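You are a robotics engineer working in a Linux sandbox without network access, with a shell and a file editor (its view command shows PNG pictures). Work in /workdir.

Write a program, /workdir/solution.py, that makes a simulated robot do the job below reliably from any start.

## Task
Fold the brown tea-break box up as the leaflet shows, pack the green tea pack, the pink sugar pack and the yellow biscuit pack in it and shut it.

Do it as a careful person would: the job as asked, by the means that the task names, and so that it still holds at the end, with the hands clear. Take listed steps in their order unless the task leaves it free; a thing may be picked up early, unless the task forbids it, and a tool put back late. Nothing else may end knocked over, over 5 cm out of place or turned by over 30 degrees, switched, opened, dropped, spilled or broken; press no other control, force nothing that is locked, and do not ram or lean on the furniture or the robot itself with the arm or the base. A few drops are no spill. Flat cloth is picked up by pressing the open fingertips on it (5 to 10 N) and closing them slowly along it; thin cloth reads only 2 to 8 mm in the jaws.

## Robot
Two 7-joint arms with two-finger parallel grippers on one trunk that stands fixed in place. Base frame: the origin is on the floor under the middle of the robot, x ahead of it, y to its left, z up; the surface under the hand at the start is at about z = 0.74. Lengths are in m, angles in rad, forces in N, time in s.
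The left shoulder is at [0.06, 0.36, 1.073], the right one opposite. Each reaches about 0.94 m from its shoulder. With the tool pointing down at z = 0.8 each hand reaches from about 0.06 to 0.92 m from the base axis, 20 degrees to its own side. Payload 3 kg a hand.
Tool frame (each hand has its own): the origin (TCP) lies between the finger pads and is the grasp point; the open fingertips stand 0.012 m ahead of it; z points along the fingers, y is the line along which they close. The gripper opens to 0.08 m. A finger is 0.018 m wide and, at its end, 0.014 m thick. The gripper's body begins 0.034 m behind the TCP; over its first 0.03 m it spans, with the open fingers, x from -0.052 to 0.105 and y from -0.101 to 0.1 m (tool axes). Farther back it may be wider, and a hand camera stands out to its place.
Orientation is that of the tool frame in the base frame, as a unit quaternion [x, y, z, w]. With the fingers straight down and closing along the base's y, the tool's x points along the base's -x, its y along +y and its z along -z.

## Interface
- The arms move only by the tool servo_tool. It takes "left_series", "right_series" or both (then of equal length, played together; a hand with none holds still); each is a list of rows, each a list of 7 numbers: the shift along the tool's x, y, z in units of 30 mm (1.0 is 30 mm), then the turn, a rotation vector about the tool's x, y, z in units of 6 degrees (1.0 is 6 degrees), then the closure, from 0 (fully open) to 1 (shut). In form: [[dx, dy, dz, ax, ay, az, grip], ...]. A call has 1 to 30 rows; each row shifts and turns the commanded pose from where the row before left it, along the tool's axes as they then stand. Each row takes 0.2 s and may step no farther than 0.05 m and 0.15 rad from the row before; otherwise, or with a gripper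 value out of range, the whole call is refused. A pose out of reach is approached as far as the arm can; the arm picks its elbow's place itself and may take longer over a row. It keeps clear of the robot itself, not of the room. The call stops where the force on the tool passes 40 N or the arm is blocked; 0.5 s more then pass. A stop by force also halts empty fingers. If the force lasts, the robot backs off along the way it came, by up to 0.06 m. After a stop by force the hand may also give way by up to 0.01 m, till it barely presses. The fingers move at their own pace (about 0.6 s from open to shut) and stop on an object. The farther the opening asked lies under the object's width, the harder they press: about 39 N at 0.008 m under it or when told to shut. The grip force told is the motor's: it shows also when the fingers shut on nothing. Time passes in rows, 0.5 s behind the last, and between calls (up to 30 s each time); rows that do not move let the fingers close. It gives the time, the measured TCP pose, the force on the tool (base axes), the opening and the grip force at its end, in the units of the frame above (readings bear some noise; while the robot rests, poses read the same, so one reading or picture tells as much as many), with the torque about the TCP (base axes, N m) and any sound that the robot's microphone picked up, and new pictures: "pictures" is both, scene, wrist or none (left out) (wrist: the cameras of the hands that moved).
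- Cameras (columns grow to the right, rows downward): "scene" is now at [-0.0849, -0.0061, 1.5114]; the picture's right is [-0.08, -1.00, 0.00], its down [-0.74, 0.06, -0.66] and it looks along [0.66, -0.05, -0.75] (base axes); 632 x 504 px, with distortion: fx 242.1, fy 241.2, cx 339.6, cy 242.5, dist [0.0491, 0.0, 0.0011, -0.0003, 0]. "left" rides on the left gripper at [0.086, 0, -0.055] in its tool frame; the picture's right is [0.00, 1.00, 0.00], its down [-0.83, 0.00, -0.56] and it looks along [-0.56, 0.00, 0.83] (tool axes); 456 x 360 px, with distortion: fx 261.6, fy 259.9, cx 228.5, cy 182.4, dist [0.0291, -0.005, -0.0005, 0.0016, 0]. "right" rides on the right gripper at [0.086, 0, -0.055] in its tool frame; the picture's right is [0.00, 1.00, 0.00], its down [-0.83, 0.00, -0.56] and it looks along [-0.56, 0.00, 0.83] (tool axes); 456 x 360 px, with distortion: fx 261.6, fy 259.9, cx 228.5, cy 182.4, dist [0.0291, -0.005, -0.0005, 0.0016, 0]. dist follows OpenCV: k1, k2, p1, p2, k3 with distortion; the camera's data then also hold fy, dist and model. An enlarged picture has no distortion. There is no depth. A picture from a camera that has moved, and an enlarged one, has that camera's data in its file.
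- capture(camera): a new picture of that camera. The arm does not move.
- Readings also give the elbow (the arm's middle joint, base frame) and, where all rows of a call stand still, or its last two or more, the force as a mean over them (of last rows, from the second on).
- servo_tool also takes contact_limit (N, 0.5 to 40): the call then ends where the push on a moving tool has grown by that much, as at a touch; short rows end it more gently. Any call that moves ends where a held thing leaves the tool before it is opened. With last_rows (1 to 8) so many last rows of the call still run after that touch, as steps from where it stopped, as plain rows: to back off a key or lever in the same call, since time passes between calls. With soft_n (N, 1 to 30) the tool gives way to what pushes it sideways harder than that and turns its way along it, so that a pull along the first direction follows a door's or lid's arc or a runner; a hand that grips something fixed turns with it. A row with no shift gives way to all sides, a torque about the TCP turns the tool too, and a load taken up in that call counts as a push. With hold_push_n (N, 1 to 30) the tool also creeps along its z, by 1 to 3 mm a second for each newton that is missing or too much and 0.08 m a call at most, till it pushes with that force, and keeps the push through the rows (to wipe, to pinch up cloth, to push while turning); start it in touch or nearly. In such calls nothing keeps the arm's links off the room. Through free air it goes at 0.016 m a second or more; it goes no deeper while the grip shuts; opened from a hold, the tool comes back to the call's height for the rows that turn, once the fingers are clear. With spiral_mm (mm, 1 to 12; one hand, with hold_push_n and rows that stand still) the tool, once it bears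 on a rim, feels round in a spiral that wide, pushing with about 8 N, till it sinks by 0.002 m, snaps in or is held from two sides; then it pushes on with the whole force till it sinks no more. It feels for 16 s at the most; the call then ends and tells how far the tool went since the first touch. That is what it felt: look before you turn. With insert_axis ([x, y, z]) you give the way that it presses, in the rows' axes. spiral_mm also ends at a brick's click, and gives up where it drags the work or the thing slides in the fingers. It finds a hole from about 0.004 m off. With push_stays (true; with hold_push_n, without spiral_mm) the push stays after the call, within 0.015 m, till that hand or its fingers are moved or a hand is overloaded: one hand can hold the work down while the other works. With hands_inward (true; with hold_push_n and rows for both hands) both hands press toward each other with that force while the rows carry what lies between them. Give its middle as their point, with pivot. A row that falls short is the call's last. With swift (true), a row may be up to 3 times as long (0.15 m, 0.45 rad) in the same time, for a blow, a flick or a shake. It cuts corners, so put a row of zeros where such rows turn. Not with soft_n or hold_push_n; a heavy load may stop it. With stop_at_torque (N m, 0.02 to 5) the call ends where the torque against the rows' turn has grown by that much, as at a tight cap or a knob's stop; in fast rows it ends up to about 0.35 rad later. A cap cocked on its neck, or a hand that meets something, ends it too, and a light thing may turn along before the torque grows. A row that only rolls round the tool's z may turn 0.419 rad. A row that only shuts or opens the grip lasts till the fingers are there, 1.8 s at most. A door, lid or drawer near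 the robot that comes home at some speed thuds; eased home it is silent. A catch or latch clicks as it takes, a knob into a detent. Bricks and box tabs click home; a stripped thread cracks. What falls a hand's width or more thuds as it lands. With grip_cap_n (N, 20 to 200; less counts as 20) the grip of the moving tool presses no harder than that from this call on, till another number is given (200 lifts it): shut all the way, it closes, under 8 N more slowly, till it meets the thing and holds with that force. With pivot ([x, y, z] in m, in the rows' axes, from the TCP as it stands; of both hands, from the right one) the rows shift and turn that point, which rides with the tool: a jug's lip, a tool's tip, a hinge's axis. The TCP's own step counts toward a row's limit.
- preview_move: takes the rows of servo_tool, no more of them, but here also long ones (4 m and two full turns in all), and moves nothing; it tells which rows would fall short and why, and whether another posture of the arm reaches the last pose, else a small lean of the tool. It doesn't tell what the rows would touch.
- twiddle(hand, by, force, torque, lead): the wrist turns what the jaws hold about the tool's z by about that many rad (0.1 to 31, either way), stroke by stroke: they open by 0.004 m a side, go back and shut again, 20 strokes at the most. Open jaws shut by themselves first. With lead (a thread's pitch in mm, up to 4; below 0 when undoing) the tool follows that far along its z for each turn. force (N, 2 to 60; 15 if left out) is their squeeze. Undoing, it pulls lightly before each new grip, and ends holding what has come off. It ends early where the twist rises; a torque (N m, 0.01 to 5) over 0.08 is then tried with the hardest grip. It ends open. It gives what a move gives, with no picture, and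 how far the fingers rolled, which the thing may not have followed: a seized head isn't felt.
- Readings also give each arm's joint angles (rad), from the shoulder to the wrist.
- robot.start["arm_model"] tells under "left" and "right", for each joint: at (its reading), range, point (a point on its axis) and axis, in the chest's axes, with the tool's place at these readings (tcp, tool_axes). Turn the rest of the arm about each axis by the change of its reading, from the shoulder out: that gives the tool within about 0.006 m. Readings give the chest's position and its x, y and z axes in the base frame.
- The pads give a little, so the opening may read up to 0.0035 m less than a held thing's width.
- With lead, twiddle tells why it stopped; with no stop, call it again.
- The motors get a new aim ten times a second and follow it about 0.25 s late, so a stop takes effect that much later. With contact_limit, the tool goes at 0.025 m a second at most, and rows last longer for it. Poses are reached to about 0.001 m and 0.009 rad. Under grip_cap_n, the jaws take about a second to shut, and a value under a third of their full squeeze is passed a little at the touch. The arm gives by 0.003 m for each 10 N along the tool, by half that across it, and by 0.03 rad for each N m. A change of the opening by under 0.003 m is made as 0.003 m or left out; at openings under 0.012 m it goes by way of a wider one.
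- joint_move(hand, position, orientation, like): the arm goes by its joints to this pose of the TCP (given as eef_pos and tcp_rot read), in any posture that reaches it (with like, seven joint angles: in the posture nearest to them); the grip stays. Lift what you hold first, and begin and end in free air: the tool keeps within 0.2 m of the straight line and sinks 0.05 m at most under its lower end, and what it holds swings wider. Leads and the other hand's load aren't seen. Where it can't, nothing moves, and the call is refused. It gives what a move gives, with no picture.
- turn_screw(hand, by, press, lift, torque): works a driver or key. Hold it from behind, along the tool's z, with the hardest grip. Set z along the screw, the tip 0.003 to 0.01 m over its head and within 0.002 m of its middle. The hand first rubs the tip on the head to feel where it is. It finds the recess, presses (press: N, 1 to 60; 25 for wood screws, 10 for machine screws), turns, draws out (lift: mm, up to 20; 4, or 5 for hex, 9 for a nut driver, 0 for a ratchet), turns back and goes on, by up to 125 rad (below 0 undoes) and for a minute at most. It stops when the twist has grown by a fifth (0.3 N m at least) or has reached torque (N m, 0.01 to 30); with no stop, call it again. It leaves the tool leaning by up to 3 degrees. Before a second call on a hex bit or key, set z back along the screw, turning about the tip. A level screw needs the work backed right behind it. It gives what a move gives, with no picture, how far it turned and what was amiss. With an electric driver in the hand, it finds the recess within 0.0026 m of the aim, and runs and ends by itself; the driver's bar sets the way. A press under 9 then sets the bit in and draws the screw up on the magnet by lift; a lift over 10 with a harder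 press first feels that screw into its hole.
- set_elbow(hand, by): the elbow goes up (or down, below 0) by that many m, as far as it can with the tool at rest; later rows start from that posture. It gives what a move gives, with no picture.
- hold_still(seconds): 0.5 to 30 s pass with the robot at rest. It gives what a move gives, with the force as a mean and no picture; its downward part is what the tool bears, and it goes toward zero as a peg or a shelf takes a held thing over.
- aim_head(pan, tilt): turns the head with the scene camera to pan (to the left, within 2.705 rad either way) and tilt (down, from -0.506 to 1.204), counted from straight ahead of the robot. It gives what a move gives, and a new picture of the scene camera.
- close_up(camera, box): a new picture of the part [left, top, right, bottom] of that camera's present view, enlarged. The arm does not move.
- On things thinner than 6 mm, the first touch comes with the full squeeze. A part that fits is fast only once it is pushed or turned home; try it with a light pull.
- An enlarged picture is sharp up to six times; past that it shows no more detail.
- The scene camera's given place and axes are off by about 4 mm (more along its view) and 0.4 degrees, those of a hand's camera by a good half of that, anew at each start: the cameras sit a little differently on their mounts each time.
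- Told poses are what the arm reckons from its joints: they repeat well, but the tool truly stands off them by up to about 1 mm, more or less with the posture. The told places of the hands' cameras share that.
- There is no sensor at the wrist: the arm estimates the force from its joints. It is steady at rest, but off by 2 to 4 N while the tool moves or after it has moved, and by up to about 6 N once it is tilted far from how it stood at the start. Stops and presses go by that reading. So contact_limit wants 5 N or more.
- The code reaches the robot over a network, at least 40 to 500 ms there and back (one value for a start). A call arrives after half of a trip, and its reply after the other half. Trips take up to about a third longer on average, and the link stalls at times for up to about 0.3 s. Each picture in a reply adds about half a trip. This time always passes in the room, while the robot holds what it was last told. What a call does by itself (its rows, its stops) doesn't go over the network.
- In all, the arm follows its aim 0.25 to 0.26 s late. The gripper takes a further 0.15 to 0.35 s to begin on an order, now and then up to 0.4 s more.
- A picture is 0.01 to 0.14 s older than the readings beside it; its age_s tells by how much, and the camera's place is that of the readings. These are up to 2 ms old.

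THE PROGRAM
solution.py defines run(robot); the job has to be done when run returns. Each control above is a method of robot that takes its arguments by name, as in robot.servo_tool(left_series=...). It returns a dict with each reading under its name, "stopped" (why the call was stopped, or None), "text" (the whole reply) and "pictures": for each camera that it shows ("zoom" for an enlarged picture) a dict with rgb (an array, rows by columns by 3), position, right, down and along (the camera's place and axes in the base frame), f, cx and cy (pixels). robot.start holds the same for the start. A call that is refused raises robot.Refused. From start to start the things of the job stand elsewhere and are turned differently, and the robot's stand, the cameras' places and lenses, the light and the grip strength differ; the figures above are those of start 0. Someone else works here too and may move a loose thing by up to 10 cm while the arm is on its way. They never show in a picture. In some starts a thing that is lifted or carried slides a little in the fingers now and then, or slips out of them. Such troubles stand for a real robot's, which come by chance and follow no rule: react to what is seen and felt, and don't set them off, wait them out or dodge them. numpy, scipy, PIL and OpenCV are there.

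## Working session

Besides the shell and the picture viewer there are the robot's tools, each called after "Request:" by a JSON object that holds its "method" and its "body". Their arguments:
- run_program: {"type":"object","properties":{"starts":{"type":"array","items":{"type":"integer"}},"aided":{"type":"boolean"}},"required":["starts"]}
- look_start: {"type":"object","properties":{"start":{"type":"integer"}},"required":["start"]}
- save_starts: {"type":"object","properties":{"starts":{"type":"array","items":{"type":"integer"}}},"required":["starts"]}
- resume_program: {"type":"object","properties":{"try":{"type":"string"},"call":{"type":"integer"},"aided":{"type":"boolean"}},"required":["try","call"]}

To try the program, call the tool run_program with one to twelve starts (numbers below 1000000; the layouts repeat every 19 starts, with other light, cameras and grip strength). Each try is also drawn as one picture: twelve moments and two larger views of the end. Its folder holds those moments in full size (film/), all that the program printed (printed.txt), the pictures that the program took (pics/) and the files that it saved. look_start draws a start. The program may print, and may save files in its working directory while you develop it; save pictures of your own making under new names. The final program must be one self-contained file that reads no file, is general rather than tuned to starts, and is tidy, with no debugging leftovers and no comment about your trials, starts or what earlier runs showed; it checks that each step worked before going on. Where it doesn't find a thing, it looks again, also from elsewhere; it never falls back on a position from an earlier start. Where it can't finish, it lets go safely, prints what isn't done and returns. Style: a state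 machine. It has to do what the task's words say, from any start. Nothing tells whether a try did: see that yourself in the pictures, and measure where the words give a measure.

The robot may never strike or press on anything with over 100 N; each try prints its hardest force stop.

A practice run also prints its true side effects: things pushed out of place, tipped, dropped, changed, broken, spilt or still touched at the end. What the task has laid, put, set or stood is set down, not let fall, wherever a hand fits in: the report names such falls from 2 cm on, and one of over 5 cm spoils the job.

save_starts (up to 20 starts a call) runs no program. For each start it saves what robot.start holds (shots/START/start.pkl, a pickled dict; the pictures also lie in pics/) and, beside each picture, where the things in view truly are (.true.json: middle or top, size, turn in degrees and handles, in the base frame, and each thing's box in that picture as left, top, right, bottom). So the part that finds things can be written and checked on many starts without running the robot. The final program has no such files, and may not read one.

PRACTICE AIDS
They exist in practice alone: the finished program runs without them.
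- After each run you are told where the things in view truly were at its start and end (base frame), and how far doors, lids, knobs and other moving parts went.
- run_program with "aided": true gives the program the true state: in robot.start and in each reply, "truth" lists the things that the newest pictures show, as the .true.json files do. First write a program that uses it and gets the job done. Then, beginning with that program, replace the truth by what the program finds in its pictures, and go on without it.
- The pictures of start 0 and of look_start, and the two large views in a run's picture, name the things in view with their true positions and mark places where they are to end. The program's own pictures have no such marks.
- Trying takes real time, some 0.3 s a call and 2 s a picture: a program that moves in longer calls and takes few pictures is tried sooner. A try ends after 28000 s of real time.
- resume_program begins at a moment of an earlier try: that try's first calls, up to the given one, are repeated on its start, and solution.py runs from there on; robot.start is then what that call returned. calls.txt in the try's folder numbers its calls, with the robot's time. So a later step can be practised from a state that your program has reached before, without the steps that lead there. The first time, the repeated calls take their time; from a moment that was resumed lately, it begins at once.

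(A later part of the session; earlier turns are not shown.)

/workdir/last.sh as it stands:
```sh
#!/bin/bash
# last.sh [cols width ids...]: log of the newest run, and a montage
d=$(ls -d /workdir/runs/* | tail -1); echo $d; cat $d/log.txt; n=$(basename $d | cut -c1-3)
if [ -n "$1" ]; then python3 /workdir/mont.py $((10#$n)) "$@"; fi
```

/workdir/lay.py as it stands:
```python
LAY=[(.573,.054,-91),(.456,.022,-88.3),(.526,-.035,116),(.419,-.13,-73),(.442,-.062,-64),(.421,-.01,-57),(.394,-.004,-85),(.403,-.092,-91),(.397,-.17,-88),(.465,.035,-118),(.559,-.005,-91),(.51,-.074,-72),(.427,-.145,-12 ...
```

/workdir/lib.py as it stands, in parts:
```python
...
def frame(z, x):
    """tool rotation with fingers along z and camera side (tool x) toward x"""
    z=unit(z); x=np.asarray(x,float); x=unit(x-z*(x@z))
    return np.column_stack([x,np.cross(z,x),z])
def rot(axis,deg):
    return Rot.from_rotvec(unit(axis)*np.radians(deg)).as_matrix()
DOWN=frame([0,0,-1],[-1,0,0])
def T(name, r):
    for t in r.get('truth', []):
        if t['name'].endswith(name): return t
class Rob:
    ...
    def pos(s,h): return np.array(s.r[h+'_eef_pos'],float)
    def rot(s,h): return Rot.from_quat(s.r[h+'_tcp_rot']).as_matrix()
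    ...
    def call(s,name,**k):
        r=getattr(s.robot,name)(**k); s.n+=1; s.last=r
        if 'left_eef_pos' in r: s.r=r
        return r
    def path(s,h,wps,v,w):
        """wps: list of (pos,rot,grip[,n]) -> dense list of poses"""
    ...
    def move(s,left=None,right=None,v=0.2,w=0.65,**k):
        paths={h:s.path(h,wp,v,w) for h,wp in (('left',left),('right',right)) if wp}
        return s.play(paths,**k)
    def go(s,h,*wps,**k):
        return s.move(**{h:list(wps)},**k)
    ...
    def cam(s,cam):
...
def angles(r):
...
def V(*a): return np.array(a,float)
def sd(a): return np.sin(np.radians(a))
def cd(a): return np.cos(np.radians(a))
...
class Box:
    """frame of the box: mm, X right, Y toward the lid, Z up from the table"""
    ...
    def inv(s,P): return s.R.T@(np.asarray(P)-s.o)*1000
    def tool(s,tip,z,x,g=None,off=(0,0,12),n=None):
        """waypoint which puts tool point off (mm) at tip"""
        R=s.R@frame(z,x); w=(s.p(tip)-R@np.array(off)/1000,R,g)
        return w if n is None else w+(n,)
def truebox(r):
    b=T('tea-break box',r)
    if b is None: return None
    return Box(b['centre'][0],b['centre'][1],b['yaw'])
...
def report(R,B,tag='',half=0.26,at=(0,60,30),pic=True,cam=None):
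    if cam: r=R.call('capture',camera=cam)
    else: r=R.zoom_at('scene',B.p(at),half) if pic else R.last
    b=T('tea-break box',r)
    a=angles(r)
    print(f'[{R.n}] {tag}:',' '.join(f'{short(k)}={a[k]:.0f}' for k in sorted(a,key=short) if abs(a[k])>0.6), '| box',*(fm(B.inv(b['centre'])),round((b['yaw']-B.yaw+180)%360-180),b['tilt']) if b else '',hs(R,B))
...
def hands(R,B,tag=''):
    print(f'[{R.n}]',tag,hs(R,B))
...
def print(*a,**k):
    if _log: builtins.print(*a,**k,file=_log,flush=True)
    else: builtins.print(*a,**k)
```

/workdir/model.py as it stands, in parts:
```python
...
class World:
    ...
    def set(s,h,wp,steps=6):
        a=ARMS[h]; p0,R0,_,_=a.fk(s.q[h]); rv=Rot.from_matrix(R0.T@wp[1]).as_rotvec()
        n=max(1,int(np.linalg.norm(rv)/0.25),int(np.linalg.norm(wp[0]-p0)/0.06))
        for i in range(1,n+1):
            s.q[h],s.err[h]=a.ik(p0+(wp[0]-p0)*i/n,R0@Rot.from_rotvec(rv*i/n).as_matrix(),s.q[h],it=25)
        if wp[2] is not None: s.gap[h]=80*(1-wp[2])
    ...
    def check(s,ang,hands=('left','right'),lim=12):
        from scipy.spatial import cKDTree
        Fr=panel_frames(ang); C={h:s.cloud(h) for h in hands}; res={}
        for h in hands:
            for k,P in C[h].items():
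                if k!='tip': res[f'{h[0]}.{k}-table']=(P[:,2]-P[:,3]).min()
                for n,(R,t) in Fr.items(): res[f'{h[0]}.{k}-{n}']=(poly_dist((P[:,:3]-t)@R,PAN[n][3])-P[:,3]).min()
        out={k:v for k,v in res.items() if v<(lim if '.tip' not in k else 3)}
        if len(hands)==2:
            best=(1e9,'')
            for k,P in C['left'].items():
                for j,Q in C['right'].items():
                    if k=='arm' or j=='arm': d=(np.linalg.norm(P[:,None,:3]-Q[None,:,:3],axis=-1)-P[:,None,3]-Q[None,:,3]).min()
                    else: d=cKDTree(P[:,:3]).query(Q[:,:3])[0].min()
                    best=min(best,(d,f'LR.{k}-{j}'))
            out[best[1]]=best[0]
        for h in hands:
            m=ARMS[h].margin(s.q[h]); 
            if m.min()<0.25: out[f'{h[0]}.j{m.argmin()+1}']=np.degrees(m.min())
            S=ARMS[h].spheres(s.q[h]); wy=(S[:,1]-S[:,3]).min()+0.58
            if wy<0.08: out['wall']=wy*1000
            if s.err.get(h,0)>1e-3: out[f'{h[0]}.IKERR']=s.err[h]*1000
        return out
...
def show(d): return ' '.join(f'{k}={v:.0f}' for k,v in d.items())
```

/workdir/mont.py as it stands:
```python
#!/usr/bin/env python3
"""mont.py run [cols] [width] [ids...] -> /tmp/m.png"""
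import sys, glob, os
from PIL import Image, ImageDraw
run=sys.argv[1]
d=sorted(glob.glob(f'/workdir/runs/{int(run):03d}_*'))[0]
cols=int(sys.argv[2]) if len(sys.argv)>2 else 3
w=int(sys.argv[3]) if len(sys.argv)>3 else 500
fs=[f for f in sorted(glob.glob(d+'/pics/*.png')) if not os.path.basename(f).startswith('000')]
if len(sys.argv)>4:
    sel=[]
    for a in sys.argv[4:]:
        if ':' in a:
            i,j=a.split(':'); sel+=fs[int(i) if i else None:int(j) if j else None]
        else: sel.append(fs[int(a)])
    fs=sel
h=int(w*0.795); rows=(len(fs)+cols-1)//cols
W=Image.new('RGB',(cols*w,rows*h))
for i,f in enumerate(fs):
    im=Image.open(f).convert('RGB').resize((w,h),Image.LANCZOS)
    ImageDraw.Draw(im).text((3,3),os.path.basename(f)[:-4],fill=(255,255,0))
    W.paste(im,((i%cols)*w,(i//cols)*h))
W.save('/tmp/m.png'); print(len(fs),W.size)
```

```bash
cd /workdir; python3 - <<'E'
s=open('model.py').read()
s=s.replace("""                    best=min(best,(d,f'LR.{k}-{j}'))
            out[best[1]]=best[0]""","""                    if k=='arm' and j=='arm': out['AA']=d
                    else: best=min(best,(d,f'LR.{k}-{j}'))
            if best[0]<30: out[best[1]]=best[0]""")
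open('model.py','w').write(s)
E
cat > t.py <<'E'
from model import *
from lay import LAY
import sys
XP,YP,LP,XL,YAW=map(float,sys.argv[1:6])
def side(B,h): # box-X side on which hand h lies
    return int(np.sign(B.R[1,0])*(1 if h=='left' else -1))
for k,L in enumerate(LAY):
    B=Box(*L); txt=''
    fw=np.sign(B.R[0,1])
    if fw<0: continue
    for pin,lift in (('left','right'),('right','left')):
        sp=side(B,pin); W=World(B); Ry=rot([0,0,1],-sp*YAW)
        W.set(pin,B.tool((sp*XP,YP,0),Ry@V(0,-sd(LP),-cd(LP)),Ry@V(0,-1,0),1-50/80,off=(-9,0,12)))
        txt+='  | '+pin[0]
        for a in (0,85):
            r=61.5 if a==0 else 52
            W.set(lift,B.tool((-sp*XL,-59-r*cd(a)-2,1+r*sd(a)),V(0,0,-1),V(0,-1,0),1,off=(-9,0,12)))
            txt+=' ['+show({a:b for a,b in W.check({'F':a}).items() if 'flare' not in a and 'tip' not in a})+']'
    print(k,L[2],txt)
E
python3 t.py 50 15 35 85 0
```

```text
0 -91   | l [l.cw-B=12 AA=100] [l.cw-B=12 AA=50 LR.cam-body=24]  | r [r.cw-B=12 AA=104] [r.cw-B=12 AA=57 LR.body-cam=24]
1 -88.3   | l [l.cw-B=12 AA=101] [l.cw-B=12 AA=52 LR.cam-body=24]  | r [r.cw-B=12 AA=103] [r.cw-B=12 AA=55 LR.body-cam=24]
3 -73   | l [l.cw-B=12 AA=117 r.j4=2] [l.cw-B=12 AA=74 LR.cam-body=24 r.j4=8]  | r [r.cw-B=12 AA=100] [r.cw-B=12 AA=48 LR.body-cam=24]
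4 -64   | l [l.cw-B=12 AA=113 r.j4=12] [l.cw-B=12 AA=68 LR.cam-body=24]  | r [r.cw-B=12 AA=97] [r.cw-B=12 AA=42 LR.body-cam=24]
5 -57   | l [l.cw-B=12 AA=108] [l.cw-B=12 AA=62 LR.cam-body=24]  | r [r.cw-B=12 AA=95] [r.cw-B=12 AA=42 LR.body-cam=24]
6 -85   | l [l.cw-B=12 AA=102 r.j4=11] [l.cw-B=12 AA=54 LR.cam-body=24]  | r [r.cw-B=12 AA=101 l.j4=14] [r.cw-B=12 AA=53 LR.body-cam=24]
7 -91   | l [l.cw-B=12 AA=106 r.j4=3] [l.cw-B=12 AA=60 LR.cam-body=24 r.j4=6]  | r [r.cw-B=12 AA=100] [r.cw-B=12 AA=50 LR.body-cam=24]
8 -88   | l [l.cw-B=12 AA=76 LR.cam-body=17 r.j4=1 r.IKERR=69] [l.cw-B=12 AA=58 LR.cam-body=14 r.j4=1 r.IKERR=28]  | r [r.cw-B=12 AA=100] [r.cw-B=12 AA=49 LR.body-cam=24]
9 -118   | l [l.cw-B=12 AA=90] [l.cw-B=12 AA=35 LR.cam-body=24]  | r [r.cw-B=12 AA=113] [r.cw-B=12 AA=69 LR.body-cam=24]
10 -91   | l [l.cw-B=12 AA=101] [l.cw-B=12 AA=52 LR.cam-body=24]  | r [r.cw-B=12 AA=102] [r.cw-B=12 AA=53 LR.body-cam=24]
11 -72   | l [l.cw-B=12 AA=112] [l.cw-B=12 AA=68 LR.cam-body=24]  | r [r.cw-B=12 AA=92] [r.cw-B=12 AA=39 LR.body-cam=24]
12 -127   | l [l.cw-B=12 AA=84 r.j4=7] [l.cw-B=12 AA=40 LR.cam-body=24 r.j4=5]  | r [r.cw-B=12 AA=101] [r.cw-B=12 AA=52 LR.body-cam=24]
13 -61   | l [l.cw-B=12 AA=107] [l.cw-B=12 AA=61 LR.cam-body=24]  | r [r.cw-B=12 AA=96] [r.cw-B=12 AA=45 LR.body-cam=24]
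14 -85   | l [l.cw-B=12 AA=100] [l.cw-B=12 AA=51 LR.cam-body=24]  | r [r.cw-B=12 AA=104 l.j4=9] [r.cw-B=12 AA=56 LR.body-cam=24 l.j4=11]
15 -99   | l [l.cw-B=12 AA=100] [l.cw-B=12 AA=50 LR.cam-body=24]  | r [r.cw-B=12 AA=105] [r.cw-B=12 AA=58 LR.body-cam=24]
17 -92   | l [l.cw-B=12 AA=100] [l.cw-B=12 AA=51 LR.cam-body=24]  | r [r.cw-B=12 AA=104 l.j4=8] [r.cw-B=12 AA=57 LR.body-cam=24 l.j4=10]
18 -106   | l [l.cw-B=12 AA=82] [l.cw-B=12 AA=35 LR.cam-body=24]  | r [r.cw-B=12 AA=109] [r.cw-B=12 AA=64 LR.body-cam=24]
```

```bash
cd /workdir; cat > steps.py <<'E'
from lib import *
Z=V(0,0,1)
HAND={-1:'left',1:'right'}
class Stop(Exception): pass
def ok(r):
    if r['stopped']: raise Stop(r['stopped'])
    return r
def G(gap): return 1-gap/80
def tipat(B,P,z,x,g,ox=0,oy=None):
    """waypoint with the finger tip's point (ox, lowest y edge or oy) at P"""
    Rm=frame(z,x)
    if oy is None: oy=0 if abs(Rm[2,1])<0.02 else -np.sign(Rm[2,1])*(14+40*(1-g))
    return B.tool(P,z,x,g,off=(ox,oy,12))
def press(R,h,P,top=3,depth=6.5,high=70):
    ok(R.go(h,P(high),P(top+13))); ok(R.go(h,P(top+3),v=0.04)); ok(R.go(h,P(top-depth),v=0.012))
def pin_flap(R,B,s,h,X=222,lean=30):
    P=lambda z: tipat(B,(s*X,0,z),V(-s*sd(lean),0,-cd(lean)),V(s,0,0),0,ox=9)
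    press(R,h,P); return P
def front_wall(R,B,s,rep,top=115):
    """s: side of the lifting hand"""
    h=HAND[s]; o=HAND[-s]
    P=lambda z: tipat(B,(-s*50,12,z),V(0,-sd(32),-cd(32)),V(0,-1,0),G(50),ox=-9)
    X=s*88
    def E(y,zz,back=0): return tipat(B,(X,y,zz),rot([1,0,0],back)@V(-s*sd(10),0,-cd(10)),V(0,-1,0),1,ox=-9,oy=s*14)
    height=lambda: (R.pos(h)[2]-E(0,0)[0][2])*1000
    ok(R.move(**{o:[P(70),P(16)],h:[E(-100,70),E(-100,16)]}))
    ok(R.move(**{o:[P(6)],h:[E(-100,6)]},v=0.04)); ok(R.move(**{o:[P(-4)],h:[E(-100,1)]},v=0.012))
    dz=height()-3; print('dz',dz); hands(R,B)
    ok(R.go(h,E(-100,8),E(-125,8),v=0.06)); ok(R.go(h,E(-125,0.8+dz),v=0.012))
    print('height',height()-dz)
    def A(a,b): return E(-59-61.5*cd(a)-1.5*sd(a)+b,0.8+dz+61.5*sd(a))
    def Q(a,r=50): return E(-59-r*cd(a)-1.5*sd(a),1.5+r*sd(a)-1.5*cd(a),min(15,(a-45)/3))
    ok(R.go(h,A(0,4),v=0.01)); hands(R,B,'in'); print('height',height()-dz)
    ok(R.go(h,A(5,4),A(10,4),A(20,4),A(30,3),v=0.015)); rep('30')
    ok(R.go(h,A(45,2),E(-91,48),E(-76,50,8),*[Q(a) for a in range(85,top+1,10)],v=0.04)); rep('top')
    R.call('hold_still',seconds=6)
    ok(R.go(h,*[Q(a) for a in range(top-10,84,-10)],E(-110,52,10),E(-120,100),v=0.1)); rep('released')
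    ok(R.go(o,P(60),P(130)))
def wallgrip(B,s,X,a,r,g,lean=20,hand=None):
    """TCP on the front wall's mid plane at angle a, r from the hinge"""
    Rw=rot([-1,0,0],a-90); Rh=rot([-1,0,0],(a if hand is None else hand)-90)
    return B.tool(V(X,-59,1.5)+Rw@V(0,0,r),Rh@V(-s*sd(lean),0,-cd(lean)),Rh@V(s,0,0),g,off=(0,0,0))
def up(wp,d): return (wp[0]+Z*d/1000,)+wp[1:]
E
cat > solution.py <<'E'
import sys; sys.path.insert(0,'/workdir')
from steps import *
def run(robot):
    R=Rob(robot); R.cam('scene')
    B=truebox(robot.start)
    def rep(tag): report(R,B,tag,cam='right')
    front_wall(R,B,1,rep)
    ok(R.go('right',(V(0.45,-0.28,0.95),DOWN,1)))
    report(R,B,'end')
E
python3 - <<'E'
from steps import *
B=Box(0,0,-90)
w=tipat(B,(0,0,0),V(-sd(10),0,-cd(10)),V(0,-1,0),1,ox=-9); print(B.R.T@w[1], B.inv(w[0]))
w=tipat(B,(0,0,0),rot([1,0,0],15)@V(-sd(10),0,-cd(10)),V(0,-1,0),1,ox=-9,oy=14); print(B.R.T@w[1]*100, B.inv(w[0]))
E
```

```text
[[ 0.  -1.  -0.2]
 [-1.   0.   0. ]
 [ 0.   0.2 -1. ]] [-11.7  -9.   14.2]
[[ -4.6 -98.4 -17.4]
 [-96.7   0.   25.5]
 [-25.1  18.  -95.1]] [ 15.4 -11.8   6.6]
```

```bash
cd /workdir; sed -i 's/ox=-9,oy=s\*14)/ox=-9,oy=-s*14)/' steps.py
```

```text
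(no output)
```

Request:
{"method": "run_program", "body": {"starts": [1], "aided": true}}

```text
start 1: the program ran to its end; ended at 29 s after 16 calls; force stops 0; side effects: none; picture: runs/025_start1/film.png
truly, at the start (base frame, m): brown tea-break box middle [0.456, 0.022, 0.741], turned -88.0 degrees; green tea pack middle [0.764, 0.262, 0.749], turned 165.0 degrees; brown tea-break box inside top [0.46, 0.022, 0.743], turned -88.0 degrees; pink sugar pack middle [0.527, -0.311, 0.748], turned -104.0 degrees; yellow biscuit pack middle [0.62, -0.225, 0.749], turned 92.0 degrees; brown tea-break box right lid wing middle [0.639, -0.088, 0.741], turned to 0.0 degrees (shut 90.0, open 0.0); brown tea-break box right inner wall middle [0.462, -0.182, 0.741], turned to 0.0 degrees (shut 90.0, open 0.0); brown tea-break box right back ear middle [0.549, -0.102, 0.741], turned to 0.0 degrees (shut 90.0, open 0.0); brown tea-break box left back ear middle [0.541, 0.15, 0.741], turned to 0.0 degrees (shut 90.0, open 0.0); brown tea-break box right wall top middle [0.461, -0.148, 0.741], turned to 0.0 degrees (shut 90.0, open 0.0); brown tea-break box left lid wing middle [0.633, 0.142, 0.741], turned to 0.0 degrees (shut 90.0, open 0.0); brown tea-break box left outer wall middle [0.452, 0.157, 0.741], turned to -0.0 degrees (shut 90.0, open 0.0); brown tea-break box left wall top middle [0.451, 0.191, 0.741], turned to 0.0 degrees (shut 90.0, open 0.0); brown tea-break box back wall middle [0.547, 0.024, 0.741], turned to -0.0 degrees (shut 90.0, open 0.0); brown tea-break box right outer wall middle [0.46, -0.113, 0.741], turned to -0.0 degrees (shut 90.0, open 0.0); brown tea-break box left inner wall middle [0.45, 0.226, 0.741], turned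 to 0.0 degrees (shut 90.0, open 0.0)
truly, at the end (base frame, m): brown tea-break box middle [0.459, 0.021, 0.742], turned -88.0 degrees; green tea pack middle [0.764, 0.262, 0.749], turned 165.0 degrees; brown tea-break box inside top [0.463, 0.021, 0.743], turned -88.0 degrees; pink sugar pack middle [0.527, -0.311, 0.748], turned -104.0 degrees; yellow biscuit pack middle [0.62, -0.225, 0.749], turned 92.0 degrees; brown tea-break box left outer wall middle [0.453, 0.156, 0.742], turned to 0.0 degrees (shut 90.0, open 0.0); brown tea-break box back wall middle [0.549, 0.025, 0.742], turned to 0.0 degrees (shut 90.0, open 0.0); brown tea-break box left back ear middle [0.543, 0.151, 0.742], turned to 0.0 degrees (shut 90.0, open 0.0); brown tea-break box front wall middle [0.369, 0.017, 0.742], turned to 0.0 degrees (shut 90.0, open 0.0); brown tea-break box left wall top middle [0.452, 0.191, 0.742], turned to -0.0 degrees (shut 90.0, open 0.0); brown tea-break box left front ear middle [0.364, 0.144, 0.742], turned to 0.0 degrees (shut 90.0, open 0.0); brown tea-break box left inner wall middle [0.45, 0.225, 0.742], turned to -0.0 degrees (shut 90.0, open 0.0); brown tea-break box lid middle [0.638, 0.029, 0.742], turned to -0.0 degrees (shut 90.0, open 0.0); brown tea-break box right inner wall middle [0.467, -0.183, 0.742], turned to -0.0 degrees (shut 90.0, open 0.0); brown tea-break box left lid wing middle [0.634, 0.144, 0.742], turned to 0.0 degrees (shut 90.0, open 0.0); brown tea-break box right outer wall middle [0.464, -0.114, 0.742], turned to 0.0 degrees (shut 90.0, open 0.0)
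truly, parts that move: brown tea-break box right lid wing turns from 90 (shut) to 0 (open) degrees: 0 at the start, 0 to 0 on the way, 0 at the end; brown tea-break box right inner wall turns from 90 (shut) to 0 (open) degrees: 0 at the start, 0 to 0 on the way, -0 at the end; brown tea-break box right back ear turns from 90 (shut) to 0 (open) degrees: 0 at the start, 0 to 0 on the way, 0 at the end; brown tea-break box left back ear turns from 90 (shut) to 0 (open) degrees: 0 at the start, 0 to 0 on the way, 0 at the end; brown tea-break box right wall top turns from 90 (shut) to 0 (open) degrees: 0 at the start, 0 to 0 on the way, -0 at the end; brown tea-break box left lid wing turns from 90 (shut) to 0 (open) degrees: 0 at the start, 0 to 0 on the way, 0 at the end; brown tea-break box left outer wall turns from 90 (shut) to 0 (open) degrees: -0 at the start, -0 to -0 on the way, 0 at the end; brown tea-break box left wall top turns from 90 (shut) to 0 (open) degrees: 0 at the start, 0 to 0 on the way, -0 at the end
```

```bash
cd /workdir; ./last.sh 2 500
```

```text
/workdir/runs/025_start1
dz 0.05123247651650775
[3]  | l(-50.1,4.5,7.4) F(-5,-9,25) g50.0 | r(74.4,-109.3,5.5) F(1,2,4)
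height 1.5000000000000542
[6] in | l(-49.5,6.0,7.6) F(-4,-6,23) g50.0 | r(74.6,-128.2,4.5) F(2,-7,4)
height 1.9999999999999991
[8] 30:  | box (1,3,1) 0 0 | l(-49.5,6.4,7.4) F(-3,-5,22) g50.0 | r(74.4,-119.9,34.0) F(0,-1,-0)
[10] top:  | box (1,3,1) 0 0 | l(-49.4,6.5,7.4) F(-3,-5,23) g50.0 | r(73.5,-48.4,48.0) F(2,-1,2)
[13] released:  | box (1,3,1) 0 0 | l(-49.4,6.5,7.4) F(-3,-5,23) g50.0 | r(73.7,-129.1,102.9) F(1,-1,0)
[16] end:  | box (1,3,2) 0 0 | l(-49.7,4.4,134.4) F(-1,-0,1) g50.0 | r(302.0,-16.7,197.8) F(1,-0,0)
4 (1000, 794)
```

```bash
cd /workdir; python3 - <<'E'
s=open('steps.py').read()
s=s.replace("def pin_flap(","""def loaded(B,wp,F):
    \"\"\"the waypoint shifted so that the arm's give presses with F (box axes)\"\"\"
    Rm=wp[1]; return (wp[0]+Rm@(V(.16,.16,.3)*(Rm.T@B.R@V(*F)))/1000,)+wp[1:]
def pin_flap(""")
s=s.replace("def E(y,zz,back=0): return tipat(B,(X,y,zz),rot([1,0,0],back)@V(-s*sd(10),0,-cd(10)),","def E(y,zz,back=0): return tipat(B,(X,y,zz),rot([1,0,0],back)@V(-s*sd(back),0,-cd(back)),")
s=s.replace("X=s*88","X=s*95").replace("o:[P(-4)]","o:[loaded(B,P(3),(0,-3,-26))]")
s=s.replace("E(-125,0.8+dz),v=0.012","E(-125,-0.5+dz),v=0.012").replace("0.8+dz+61.5*sd(a))","-0.5+dz+61.5*sd(a))")
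s=s.replace("ok(R.go(h,A(5,4),A(10,4),A(20,4),A(30,3),v=0.015))","ok(R.go(h,A(5,5),A(10,5),A(20,5),A(30,4),v=0.025))")
s=s.replace("ok(R.go(h,A(0,4),v=0.01))","ok(R.go(h,A(0,3.5),v=0.01))")
open('steps.py','w').write(s)
E
```

```text
(no output)
```

Request:
{"method": "run_program", "body": {"starts": [1], "aided": true}}

```text
start 1: the program ran to its end; ended at 29 s after 16 calls; force stops 0; side effects: none; picture: runs/026_start1/film.png
truly, at the start (base frame, m): brown tea-break box middle [0.456, 0.022, 0.741], turned -88.0 degrees; green tea pack middle [0.764, 0.262, 0.749], turned 165.0 degrees; brown tea-break box inside top [0.46, 0.022, 0.743], turned -88.0 degrees; pink sugar pack middle [0.527, -0.311, 0.748], turned -104.0 degrees; yellow biscuit pack middle [0.62, -0.225, 0.749], turned 92.0 degrees; brown tea-break box right lid wing middle [0.639, -0.088, 0.741], turned to 0.0 degrees (shut 90.0, open 0.0); brown tea-break box right inner wall middle [0.462, -0.182, 0.741], turned to 0.0 degrees (shut 90.0, open 0.0); brown tea-break box right back ear middle [0.549, -0.102, 0.741], turned to 0.0 degrees (shut 90.0, open 0.0); brown tea-break box left back ear middle [0.541, 0.15, 0.741], turned to 0.0 degrees (shut 90.0, open 0.0); brown tea-break box right wall top middle [0.461, -0.148, 0.741], turned to 0.0 degrees (shut 90.0, open 0.0); brown tea-break box left lid wing middle [0.633, 0.142, 0.741], turned to 0.0 degrees (shut 90.0, open 0.0); brown tea-break box left outer wall middle [0.452, 0.157, 0.741], turned to -0.0 degrees (shut 90.0, open 0.0); brown tea-break box left wall top middle [0.451, 0.191, 0.741], turned to 0.0 degrees (shut 90.0, open 0.0); brown tea-break box back wall middle [0.547, 0.024, 0.741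], turned to -0.0 degrees (shut 90.0, open 0.0); brown tea-break box right outer wall middle [0.46, -0.113, 0.741], turned to -0.0 degrees (shut 90.0, open 0.0); brown tea-break box left inner wall middle [0.45, 0.226, 0.741], turned to 0.0 degrees (shut 90.0, open 0.0)
truly, at the end (base frame, m): brown tea-break box middle [0.458, 0.021, 0.741], turned -87.0 degrees; green tea pack middle [0.764, 0.262, 0.749], turned 165.0 degrees; brown tea-break box inside top [0.462, 0.021, 0.743], turned -87.0 degrees; pink sugar pack middle [0.527, -0.311, 0.748], turned -104.0 degrees; yellow biscuit pack middle [0.62, -0.225, 0.749], turned 92.0 degrees; brown tea-break box left outer wall middle [0.452, 0.156, 0.742], turned to 0.0 degrees (shut 90.0, open 0.0); brown tea-break box back wall middle [0.549, 0.026, 0.742], turned to 0.0 degrees (shut 90.0, open 0.0); brown tea-break box left back ear middle [0.541, 0.152, 0.742], turned to 0.0 degrees (shut 90.0, open 0.0); brown tea-break box front wall middle [0.368, 0.017, 0.742], turned to 0.8 degrees (shut 90.0, open 0.0); brown tea-break box left wall top middle [0.45, 0.191, 0.742], turned to -0.0 degrees (shut 90.0, open 0.0); brown tea-break box left front ear middle [0.363, 0.143, 0.742], turned to 0.0 degrees (shut 90.0, open 0.0); brown tea-break box left inner wall middle [0.448, 0.225, 0.742], turned to -0.0 degrees (shut 90.0, open 0.0); brown tea-break box lid middle [0.638, 0.03, 0.742], turned to -0.0 degrees (shut 90.0, open 0.0); brown tea-break box right inner wall middle [0.469, -0.183, 0.742], turned to -0.0 degrees (shut 90.0, open 0.0); brown tea-break box left lid wing middle [0.633, 0.145, 0.742], turned to 0.0 degrees (shut 90.0, open 0.0); brown tea-break box right outer wall middle [0.465, -0.114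, 0.742], turned to 0.0 degrees (shut 90.0, open 0.0)
truly, parts that move: brown tea-break box right lid wing turns from 90 (shut) to 0 (open) degrees: 0 at the start, 0 to 0 on the way, 0 at the end; brown tea-break box right inner wall turns from 90 (shut) to 0 (open) degrees: 0 at the start, 0 to 0 on the way, -0 at the end; brown tea-break box right back ear turns from 90 (shut) to 0 (open) degrees: 0 at the start, 0 to 0 on the way, 0 at the end; brown tea-break box left back ear turns from 90 (shut) to 0 (open) degrees: 0 at the start, 0 to 0 on the way, 0 at the end; brown tea-break box right wall top turns from 90 (shut) to 0 (open) degrees: 0 at the start, 0 to 0 on the way, -0 at the end; brown tea-break box left lid wing turns from 90 (shut) to 0 (open) degrees: 0 at the start, 0 to 0 on the way, 0 at the end; brown tea-break box left outer wall turns from 90 (shut) to 0 (open) degrees: -0 at the start, -0 to -0 on the way, 0 at the end; brown tea-break box left wall top turns from 90 (shut) to 0 (open) degrees: 0 at the start, 0 to 0 on the way, -0 at the end
```

```bash
cd /workdir; ./last.sh 2 500
```

```text
/workdir/runs/026_start1
dz 0.2999999999999696
[3]  | l(-50.0,3.9,7.4) F(-3,-5,23) g50.0 | r(80.8,-109.3,3.3) F(3,1,6)
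height 0.3000000000000753
[6] in | l(-49.6,5.0,7.6) F(-3,-3,22) g50.0 | r(80.6,-128.0,-0.2) F(-1,-8,1)
height -0.4999999999999476
[8] 30: F=1 | box (1,3,1) 1 0 | l(-49.4,5.3,7.6) F(-2,-2,21) g50.0 | r(80.6,-118.1,31.3) F(-0,-1,-1)
[10] top: F=1 | box (1,3,1) 1 0 | l(-49.4,5.3,7.6) F(-2,-2,21) g50.0 | r(80.8,-48.2,49.1) F(1,-2,2)
[13] released: F=1 | box (1,3,1) 1 0 | l(-49.4,5.3,7.6) F(-2,-1,20) g50.0 | r(81.2,-129.5,99.9) F(-0,0,0)
[16] end: F=1 | box (1,2,1) 1 0 | l(-50.0,4.3,134.9) F(-1,-0,1) g50.0 | r(301.6,-17.3,198.2) F(-0,-1,-0)
4 (1000, 794)
```

```bash
cd /workdir/runs; grep -l "front wall.*turns from.*to [1-9][0-9] on the way" */printed.txt; grep -H "F=[1-9][0-9]" */log.txt | cut -c1-200 | head -12; grep -n "front wall" 00[3-9]*/printed.txt | cut -c1-160 | head
```

```text
011_start1/log.txt:[4] 45: B=2 F=29 lBe=2 lLw=2 lO=3 | box (2,11,7) 5 3 | l(-67.3,26.5,8.0) F(3,1,16) | r(60.6,-102.3,30.0) F(3,-5,-2)
011_start1/log.txt:[6] 60: B=1 F=43 lBe=1 lLw=1 lO=2 | box (2,12,4) 6 2 | l(-67.7,26.7,7.1) F(3,2,14) | r(59.8,-91.9,38.7) F(2,-5,-3)
011_start1/log.txt:[8] released: F=18 lBe=1 lLw=1 lO=1 | box (2,10,1) 5 0 | l(-68.2,25.8,6.0) F(2,1,12) | r(59.7,-115.6,-5.1) F(0,-1,1)
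011_start1/log.txt:[11] 90: F=17 lBe=1 lLw=1 | box (2,15,1) 8 0 | l(-68.3,26.1,6.0) F(2,1,11) | r(60.1,-87.7,41.3) F(0,-1,1)
011_start1/log.txt:[13] released: F=17 lBe=1 lLw=1 | box (2,14,1) 8 0 | l(-68.3,25.8,6.0) F(2,1,11) | r(60.1,-136.1,-10.3) F(1,-1,1)
011_start1/log.txt:[16] 120: F=17 lBe=1 lLw=1 | box (2,14,1) 8 0 | l(-68.3,25.7,6.0) F(2,0,12) | r(59.7,-90.9,40.7) F(2,-1,0)
011_start1/log.txt:[18] released: F=17 lBe=1 lLw=1 | box (2,14,1) 8 0 | l(-68.5,24.9,5.8) F(2,-1,12) | r(59.6,-132.3,35.7) F(0,-1,1)
011_start1/log.txt:[21] 150: F=17 lBe=1 lLw=1 | box (2,14,1) 8 0 | l(-68.9,24.9,6.3) F(1,-2,0) | r(60.2,-65.2,91.6) F(1,-2,0)
011_start1/log.txt:[23] released: F=17 lBe=1 lLw=1 | box (2,15,1) 8 0 | l(-68.7,24.8,6.3) F(1,-2,-1) | r(60.0,-65.7,91.5) F(0,-1,1)
011_start1/log.txt:[26] 170: F=17 lBe=1 lLw=1 | box (3,15,1) 8 0 | l(-68.9,25.5,6.1) F(0,-3,-0) | r(60.0,-84.0,42.3) F(2,-1,2)
011_start1/log.txt:[28] released: F=17 lBe=1 lLw=1 | box (3,15,1) 8 0 | l(-68.6,24.8,6.0) F(0,-3,-0) | r(60.6,-110.9,60.3) F(0,-1,0)
011_start1/log.txt:[31] later: F=17 lBe=1 lLw=1 | box (3,15,1) 8 0 | l(-68.6,24.8,6.0) F(1,-2,-0) | r(59.7,-106.9,94.0) F(1,-1,0)
```

```bash
cd /workdir/runs; cat 011_start1/solution.py | head -40; head -5 011_start1/log.txt | cut -c1-220; echo; cat 019_start1/solution.py | head -40; head -14 019_start1/log.txt | cut -c1-220; cat 024_start1/log.txt | cut -c1-220
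```

```text
import sys; sys.path.insert(0,'/workdir')
from lib import *
def run(robot):
    R=Rob(robot); R.cam('scene')
    print(robot.start.keys(), robot.start['t'])
    B=Box(0.445,0.022,-88.3)
    zl,xl=V(0.36,0,-1),V(-1,0,0)
    def F(y,z,t):
        return B.tool((60,y,z),V(0,sd(t),-cd(t)),V(0,cd(t),sd(t)),1,off=(8,0,11))
    R.move(left=[B.tool((-70,22,60),zl,xl,1),B.tool((-70,22,10),zl,xl,1)], right=[F(-140,80,35),F(-140,-12,35)])
    R.go('left',B.tool((-68,22,1),zl,xl,1),v=0.01); hands(R,B)
    def arc(a,r=50):
        return F(-59-r*cd(a)-1.5*sd(a), 1.5+r*sd(a)-1.5*cd(a), np.interp(a,[0,90,170],[35,35,10]))
    R.go('right',F(-111,-12,35),*[arc(b) for b in range(0,46,5)],v=0.03)
    def rep(tag): report(R,B,tag,cam='left')
    rep('45')
    if angles(R.last)['front wall']<20: return
    for a in (60,90,120,150,170):
        R.go('right',*[arc(b) for b in range(45,a+1,5)],v=0.05)
        rep(f'{a}')
        R.go('right',*[arc(b) for b in range(a,-1,-10)],v=0.1)
        rep(f'released')
        R.go('right',*[arc(b) for b in range(10,45,10)],v=0.1)
    R.call('hold_still',seconds=10)
    rep('later')
dict_keys(['stopped', 'text', 't', 'left_eef_pos', 'left_tcp_rot', 'left_wrist_force', 'left_wrist_torque', 'left_finger_gap', 'left_grip_force', 'left_joint angles', 'left_elbow', 'right_eef_pos', 'right_tcp_rot', 'righ
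[2]  | l(-68.8,23.0,6.0) F(-1,-6,13) | r(60.1,-146.5,-17.5) F(2,-2,1)
[4] 45: B=2 F=29 lBe=2 lLw=2 lO=3 | box (2,11,7) 5 3 | l(-67.3,26.5,8.0) F(3,1,16) | r(60.6,-102.3,30.0) F(3,-5,-2)
[6] 60: B=1 F=43 lBe=1 lLw=1 lO=2 | box (2,12,4) 6 2 | l(-67.7,26.7,7.1) F(3,2,14) | r(59.8,-91.9,38.7) F(2,-5,-3)
[8] released: F=18 lBe=1 lLw=1 lO=1 | box (2,10,1) 5 0 | l(-68.2,25.8,6.0) F(2,1,12) | r(59.7,-115.6,-5.1) F(0,-1,1)

import sys; sys.path.insert(0,'/workdir')
from lib import *
def run(robot):
    R=Rob(robot); R.cam('scene')
    B=truebox(robot.start)
    n=unit([0.34,0.94,0]); t=V(n[1],-n[0],0); Z=V(0,0,1)
    def P(z): return B.tool((0,-15,z),V(0,0,-1),V(0,-1,0),0)
    def E(a,b,dz=0,r=158.5):
        e=V(120,59+r*cd(a)+1.5*sd(a),1.0+r*sd(a)+dz)-b*n
        return B.tool(e,-sd(22)*t-cd(22)*Z,t,1,off=(9,14,12))
    R.move(left=[P(80),P(8)],right=[E(0,-6,100),E(0,-6,10)])
    R.move(left=[P(-3)],right=[E(0,-4)],v=0.03); hands(R,B,'pin')
    def rep(tag): report(R,B,tag,cam='left')
    R.go('right',E(0,3),v=0.01); rep('in')
    for a,b in ((2,3),(5,3.5),(10,4),(20,4),(30,4),(45,4),(60,4)):
        R.go('right',E(a,b),v=0.025)
        if R.last.get('stopped'): return
        rep(a)
    R.go('right',E(60,-30),E(45,-50),E(30,-40,-30),v=0.1); rep('released')
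    R.call('hold_still',seconds=10); rep('later')
[2] pin | l(0.6,-15.0,3.3) F(-5,-6,16) g79.9 | r(118.3,237.2,5.4) F(-0,0,0)
[4] in:  | box (1,-0,1) -1 0 | l(0.8,-15.3,3.3) F(-4,-7,17) g79.9 | r(118.1,234.0,6.2) F(3,9,0)
[6] 2: B=2 L=1 rLw=1 | box (1,-0,1) -1 0 | l(0.8,-15.4,3.3) F(-5,-7,17) g79.9 | r(118.2,233.8,11.1) F(3,5,-0)
[8] 5: B=3 L=3 rLw=2 | box (1,-0,1) -1 0 | l(0.8,-15.4,3.3) F(-5,-7,16) g79.9 | r(118.4,232.5,19.5) F(3,6,0)
[10] 10: B=6 L=6 rLw=4 | box (1,-0,1) -1 0 | l(0.8,-15.4,3.3) F(-4,-7,16) g79.9 | r(118.2,230.6,33.3) F(3,6,-1)
[12] 20: B=12 L=11 rLw=8 | box (1,-0,1) -1 0 | l(0.8,-15.4,3.3) F(-5,-7,17) g79.9 | r(117.7,222.4,59.9) F(4,6,2)
[14] 30: B=20 L=13 rLw=12 | box (1,-0,1) -1 0 | l(0.8,-15.4,3.3) F(-5,-7,17) g79.9 | r(117.5,210.6,84.9) F(2,3,0)
[16] 45: B=34 L=14 rLw=13 | box (1,-0,1) -1 0 | l(0.9,-15.4,3.3) F(-4,-7,16) g79.9 | r(116.9,185.8,117.6) F(3,2,1)
[18] 60: B=50 L=13 rLw=12 | box (1,-0,1) -1 0 | l(0.9,-15.4,3.3) F(-4,-6,16) g79.9 | r(116.4,152.9,143.2) F(2,3,3)
[20] released: B=13 L=-2 | box (1,-0,1) -1 0 | l(0.9,-15.3,3.3) F(-4,-7,17) g79.9 | r(129.8,249.5,54.4) F(1,0,0)
[22] later: B=13 L=-2 | box (1,-0,1) -1 0 | l(1.0,-15.1,3.3) F(-4,-6,16) g79.9 | r(129.9,249.6,53.9) F(1,0,0)
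[3]  | l(-213.9,-0.4,7.3) F(2,-5,19) g79.9 | r(306.9,162.5,237.0) F(1,-1,-1) g79.9
dz -0.014576546904063292
height 0.9999999999999982
[10] in:  | box (0,3,2) 0 0 | l(-214.4,0.9,7.2) F(1,-2,17) g79.9 | r(-93.2,-127.6,5.0) F(3,-7,3)
   elbows (0.25,0.31,1.33) (0.22,-0.18,1.29)
height 1.4000000000000652
[12] 30: F=10 lI=7 lO=-6 lT=6 | box (-3,10,30) 2 7 | l(-213.8,2.1,7.4) F(3,1,16) g79.9 | r(-93.2,-120.9,33.8) F(2,-5,-2)
   elbows (0.25,0.31,1.33) (0.21,-0.19,1.31)
[14] 140: lBe=1 lFe=1 rFe=1 | box (-0,16,2) 3 0 | l(-213.7,2.0,7.4) F(2,-0,17) g79.6 | r(-93.1,-30.7,38.9) F(-0,-1,2)
   elbows (0.25,0.31,1.33) (0.25,-0.20,1.29)
[16] held: lBe=1 lFe=1 rFe=1 | box (-0,16,2) 3 0 | l(-213.7,2.0,7.4) F(3,0,17) g79.6 | r(-93.2,-30.8,39.1) F(-1,-1,1)
   elbows (0.25,0.31,1.33) (0.25,-0.20,1.29)
[18] released: lBe=1 lFe=1 rFe=1 | box (-0,16,2) 3 0 | l(-213.7,1.9,7.4) F(2,1,15) g79.6 | r(-92.8,-118.5,94.3) F(1,-1,-0)
   elbows (0.25,0.31,1.33) (0.18,-0.22,1.34)
```

```bash
cd /workdir
python3 - <<'E'
s=open('steps.py').read()
a=s.index("def front_wall"); b=s.index("def wallgrip")
s=s[:a]+'''def front_wall(R,B,s,rep,top=115):
    """s: side of the lifting hand"""
    h=HAND[s]; o=HAND[-s]
    P=lambda z: tipat(B,(-s*10,15,z),V(0,-sd(32),-cd(32)),V(0,-1,0),0,ox=-9)
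    def E(y,zz,back=0,X=30): return tipat(B,(s*X,y,zz),rot([1,0,0],back)@V(-s*sd(back),0,-cd(back)),V(0,-1,0),1,ox=-9,oy=0)
    height=lambda: (R.pos(h)[2]-E(0,0)[0][2])*1000
    ok(R.move(**{o:[P(70),P(16)],h:[E(-100,70),E(-100,16)]}))
    ok(R.move(**{o:[P(6)],h:[E(-100,6)]},v=0.04)); ok(R.move(**{o:[loaded(B,P(3),(0,-4,-28))],h:[E(-100,1)]},v=0.012))
    dz=height()-3; print('dz',dz); hands(R,B)
    ok(R.go(h,E(-100,8),E(-125,8),v=0.06)); ok(R.go(h,E(-125,-0.5+dz),v=0.012))
    print('height',height()-dz)
    def A(a,b): return E(-59-61.5*cd(a)-1.5*sd(a)+b,-0.5+dz+61.5*sd(a))
    def Q(a,r=50): return E(-59-r*cd(a)-1.5*sd(a),1.5+r*sd(a)-1.5*cd(a),min(20,(a-45)/2),min(85,a-10))
    ok(R.go(h,A(0,4.5),v=0.01)); hands(R,B,'in'); print('height',height()-dz)
    ok(R.go(h,A(5,5),A(10,5),v=0.025)); rep('10')
    ok(R.go(h,A(20,5),A(30,4),v=0.025)); rep('30')
    if angles(R.last)['front wall']<15: return
    ok(R.go(h,A(45,2),E(-91,48,5,40),E(-76,50,12,55),*[Q(a) for a in range(85,top+1,10)],v=0.04)); rep('top')
    R.call('hold_still',seconds=6)
    ok(R.go(h,*[Q(a) for a in range(top-10,84,-10)],E(-110,52,15,75),E(-120,100,0,75),v=0.1)); rep('released')
    ok(R.go(o,P(60),P(130)))
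'''+s[b:]
open('steps.py','w').write(s)
E
cat > t.py <<'E'
from model import *
from steps import tipat
B=Box(.456,.022,-88); W=World(B); s=1
W.set('left',tipat(B,(-s*10,15,0),V(0,-sd(32),-cd(32)),V(0,-1,0),0,ox=-9))
def E(y,zz,back=0,X=30): return tipat(B,(s*X,y,zz),rot([1,0,0],back)@V(-s*sd(back),0,-cd(back)),V(0,-1,0),1,ox=-9,oy=0)
def Q(a,r=50): return E(-59-r*cd(a)-1.5*sd(a),1.5+r*sd(a)-1.5*cd(a),min(20,(a-45)/2),min(85,a-10))
for a,w in ((0,E(-100,1)),(45,E(-102,43)),(58,E(-91,48,5,40)),(72,E(-76,50,12,55)),(85,Q(85)),(100,Q(100)),(115,Q(115))):
    W.set('right',w); print(a,show(W.check({'F':a})))
E
python3 t.py
```

```text
0 l.tip-base=-1 r.tip-F=-1 AA=42 LR.cam-cw=20
45 l.tip-base=-1 r.tip-F=-0 AA=40 LR.cam-cw=21
58 l.tip-base=-1 r.tip-F=-1 r.flare-F=11 AA=53
72 l.tip-base=-1 r.tip-F=-1 r.flare-F=4 AA=71
85 l.tip-base=-1 r.tip-F=-0 r.flare-F=4 r.flare-rFe=6 AA=97 LR.cam-body=27 r.j6=1
100 l.tip-base=-1 r.tip-F=-1 r.tip-rFe=1 r.flare-F=7 r.flare-rFe=7 AA=93 LR.cam-body=15 r.j6=2
115 l.tip-base=-1 r.tip-F=-1 r.tip-rFe=0 r.flare-F=10 r.flare-rFe=9 AA=86 LR.cam-body=5 r.j6=3
```

```bash
cd /workdir; cat > t.py <<'E'
from model import *
from steps import tipat
B=Box(.456,.022,-88); s=1
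def E(y,zz,back=0,X=30,out=0): return tipat(B,(s*X,y,zz),rot([1,0,0],back)@V(-s*sd(out),0,-cd(out)),V(0,-1,0),1,ox=-9,oy=0)
for XP,YP,LP,XL,yaw in ((10,15,32,30,0),(15,20,36,35,0),(15,20,36,35,20),(15,20,36,35,-20),(15,15,40,35,0)):
  for back,out in ((0,0),(20,0),(0,20),(10,10)):
    W=World(B); Ry=rot([0,0,1],yaw)
    W.set('left',tipat(B,(-s*XP,YP,0),Ry@V(0,-sd(LP),-cd(LP)),Ry@V(0,-1,0),0,ox=-9))
    t=''
    for a,w in ((0,E(-120,1,0,XL)),(45,E(-102,43,back/2,XL,out/2)),(90,E(-60,51,back,88,out)),(115,E(-39,47,back,88,out))):
        W.set('right',w); t+=f' [{a} '+show({k:v for k,v in W.check({'F':a}).items() if 'tip' not in k and 'flare' not in k})+']'
    print(XP,YP,LP,XL,yaw,back,out,t)
E
python3 t.py
```

```text
10 15 32 30 0 0 0  [0 AA=62] [45 AA=40 LR.cam-cw=21] [90 AA=18 LR.cam-body=2] [115 AA=0 LR.cam-body=2]
10 15 32 30 0 20 0  [0 AA=62] [45 AA=78 LR.cam-cw=29] [90 AA=77 LR.cam-body=25] [115 AA=60 LR.cam-body=5]
10 15 32 30 0 0 20  [0 AA=62] [45 AA=47 LR.cam-cw=29] [90 AA=65 LR.cam-body=9] [115 AA=54 LR.cam-body=6]
10 15 32 30 0 10 10  [0 AA=62] [45 AA=61 LR.cam-cw=28] [90 AA=65 LR.cam-body=15] [115 AA=49 LR.cam-body=2]
15 20 36 35 0 0 0  [0 l.cw-B=11 AA=85] [45 l.cw-B=11 AA=61] [90 l.cw-B=11 AA=39 LR.cam-body=13] [115 l.cw-B=11 AA=21 LR.cam-body=2]
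15 20 36 35 0 20 0  [0 l.cw-B=11 AA=85] [45 l.cw-B=11 AA=101] [90 l.cw-B=11 AA=97] [115 l.cw-B=11 AA=81 LR.cam-body=17]
15 20 36 35 0 0 20  [0 l.cw-B=11 AA=85] [45 l.cw-B=11 AA=71] [90 l.cw-B=11 AA=81 LR.cam-body=24] [115 l.cw-B=11 AA=68 LR.cam-body=11]
15 20 36 35 0 10 10  [0 l.cw-B=11 AA=85] [45 l.cw-B=11 AA=86] [90 l.cw-B=11 AA=85 LR.cam-body=29] [115 l.cw-B=11 AA=68 LR.cam-body=8]
15 20 36 35 20 0 0  [0 l.cw-B=11 AA=92] [45 l.cw-B=11 AA=72] [90 l.cw-B=11 AA=55 LR.cam-body=12] [115 l.cw-B=11 AA=38 LR.cam-body=1]
15 20 36 35 20 20 0  [0 l.cw-B=11 AA=92] [45 l.cw-B=11 AA=108] [90 l.cw-B=11 AA=111] [115 l.cw-B=11 AA=95 LR.cam-body=16]
15 20 36 35 20 0 20  [0 l.cw-B=11 AA=92] [45 l.cw-B=11 AA=83] [90 l.cw-B=11 AA=102 LR.cam-body=25] [115 l.cw-B=11 AA=91 LR.cam-body=5]
15 20 36 35 20 10 10  [0 l.cw-B=11 AA=92] [45 l.cw-B=11 AA=95] [90 l.cw-B=11 AA=102 LR.cam-body=28] [115 l.cw-B=11 AA=87 LR.cam-body=8]
15 20 36 35 -20 0 0  [0 l.cw-B=11 AA=69] [45 l.cw-B=11 AA=40] [90 l.cw-B=11 AA=15 LR.cam-body=14] [115 l.cw-B=11 AA=-5 LR.cam-body=5]
15 20 36 35 -20 20 0  [0 l.cw-B=11 AA=69] [45 l.cw-B=11 AA=81] [90 l.cw-B=11 AA=74] [115 l.cw-B=11 AA=57 LR.cam-body=18]
15 20 36 35 -20 0 20  [0 l.cw-B=11 AA=69] [45 l.cw-B=11 AA=51] [90 l.cw-B=11 AA=51 LR.body-cw=27] [115 l.cw-B=11 AA=38 LR.body-cw=7]
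15 20 36 35 -20 10 10  [0 l.cw-B=11 AA=69] [45 l.cw-B=11 AA=66] [90 l.cw-B=11 AA=58] [115 l.cw-B=11 AA=40 LR.body-cw=16]
15 15 40 35 0 0 0  [0 l.cw-table=9 l.cw-B=6 AA=97] [45 l.cw-table=9 l.cw-B=6 AA=71] [90 l.cw-table=9 l.cw-B=6 AA=50 LR.cam-body=17] [115 l.cw-table=9 l.cw-B=6 AA=31 LR.cam-body=2]
15 15 40 35 0 20 0  [0 l.cw-table=9 l.cw-B=6 AA=97] [45 l.cw-table=9 l.cw-B=6 AA=110] [90 l.cw-table=9 l.cw-B=6 AA=107] [115 l.cw-table=9 l.cw-B=6 AA=90 LR.cam-body=20]
15 15 40 35 0 0 20  [0 l.cw-table=9 l.cw-B=6 AA=97] [45 l.cw-table=9 l.cw-B=6 AA=83] [90 l.cw-table=9 l.cw-B=6 AA=89 LR.cam-body=27] [115 l.cw-table=9 l.cw-B=6 AA=75 LR.cam-body=12]
15 15 40 35 0 10 10  [0 l.cw-table=9 l.cw-B=6 AA=97] [45 l.cw-table=9 l.cw-B=6 AA=98] [90 l.cw-table=9 l.cw-B=6 AA=94] [115 l.cw-table=9 l.cw-B=6 AA=77 LR.cam-body=10]
```

```bash
cd /workdir; python3 - <<'E'
s=open('steps.py').read()
s=s.replace("P=lambda z: tipat(B,(-s*10,15,z),V(0,-sd(32),-cd(32))","P=lambda z: tipat(B,(-s*13,17,z),V(0,-sd(36),-cd(36))")
s=s.replace("rot([1,0,0],back)@V(-s*sd(back),0,-cd(back)),V(0,-1,0),1,ox=-9,oy=0)","V(0,sd(back),-cd(back)),V(0,-1,0),1,ox=-9,oy=0)").replace("X=30): return","X=32): return")
s=s.replace("min(20,(a-45)/2),min(85,a-10))","min(15,(a-45)/3),min(85,a-10))").replace("E(-76,50,12,55)","E(-76,50,10,55)")
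open('steps.py','w').write(s)
E
```

```text
(no output)
```

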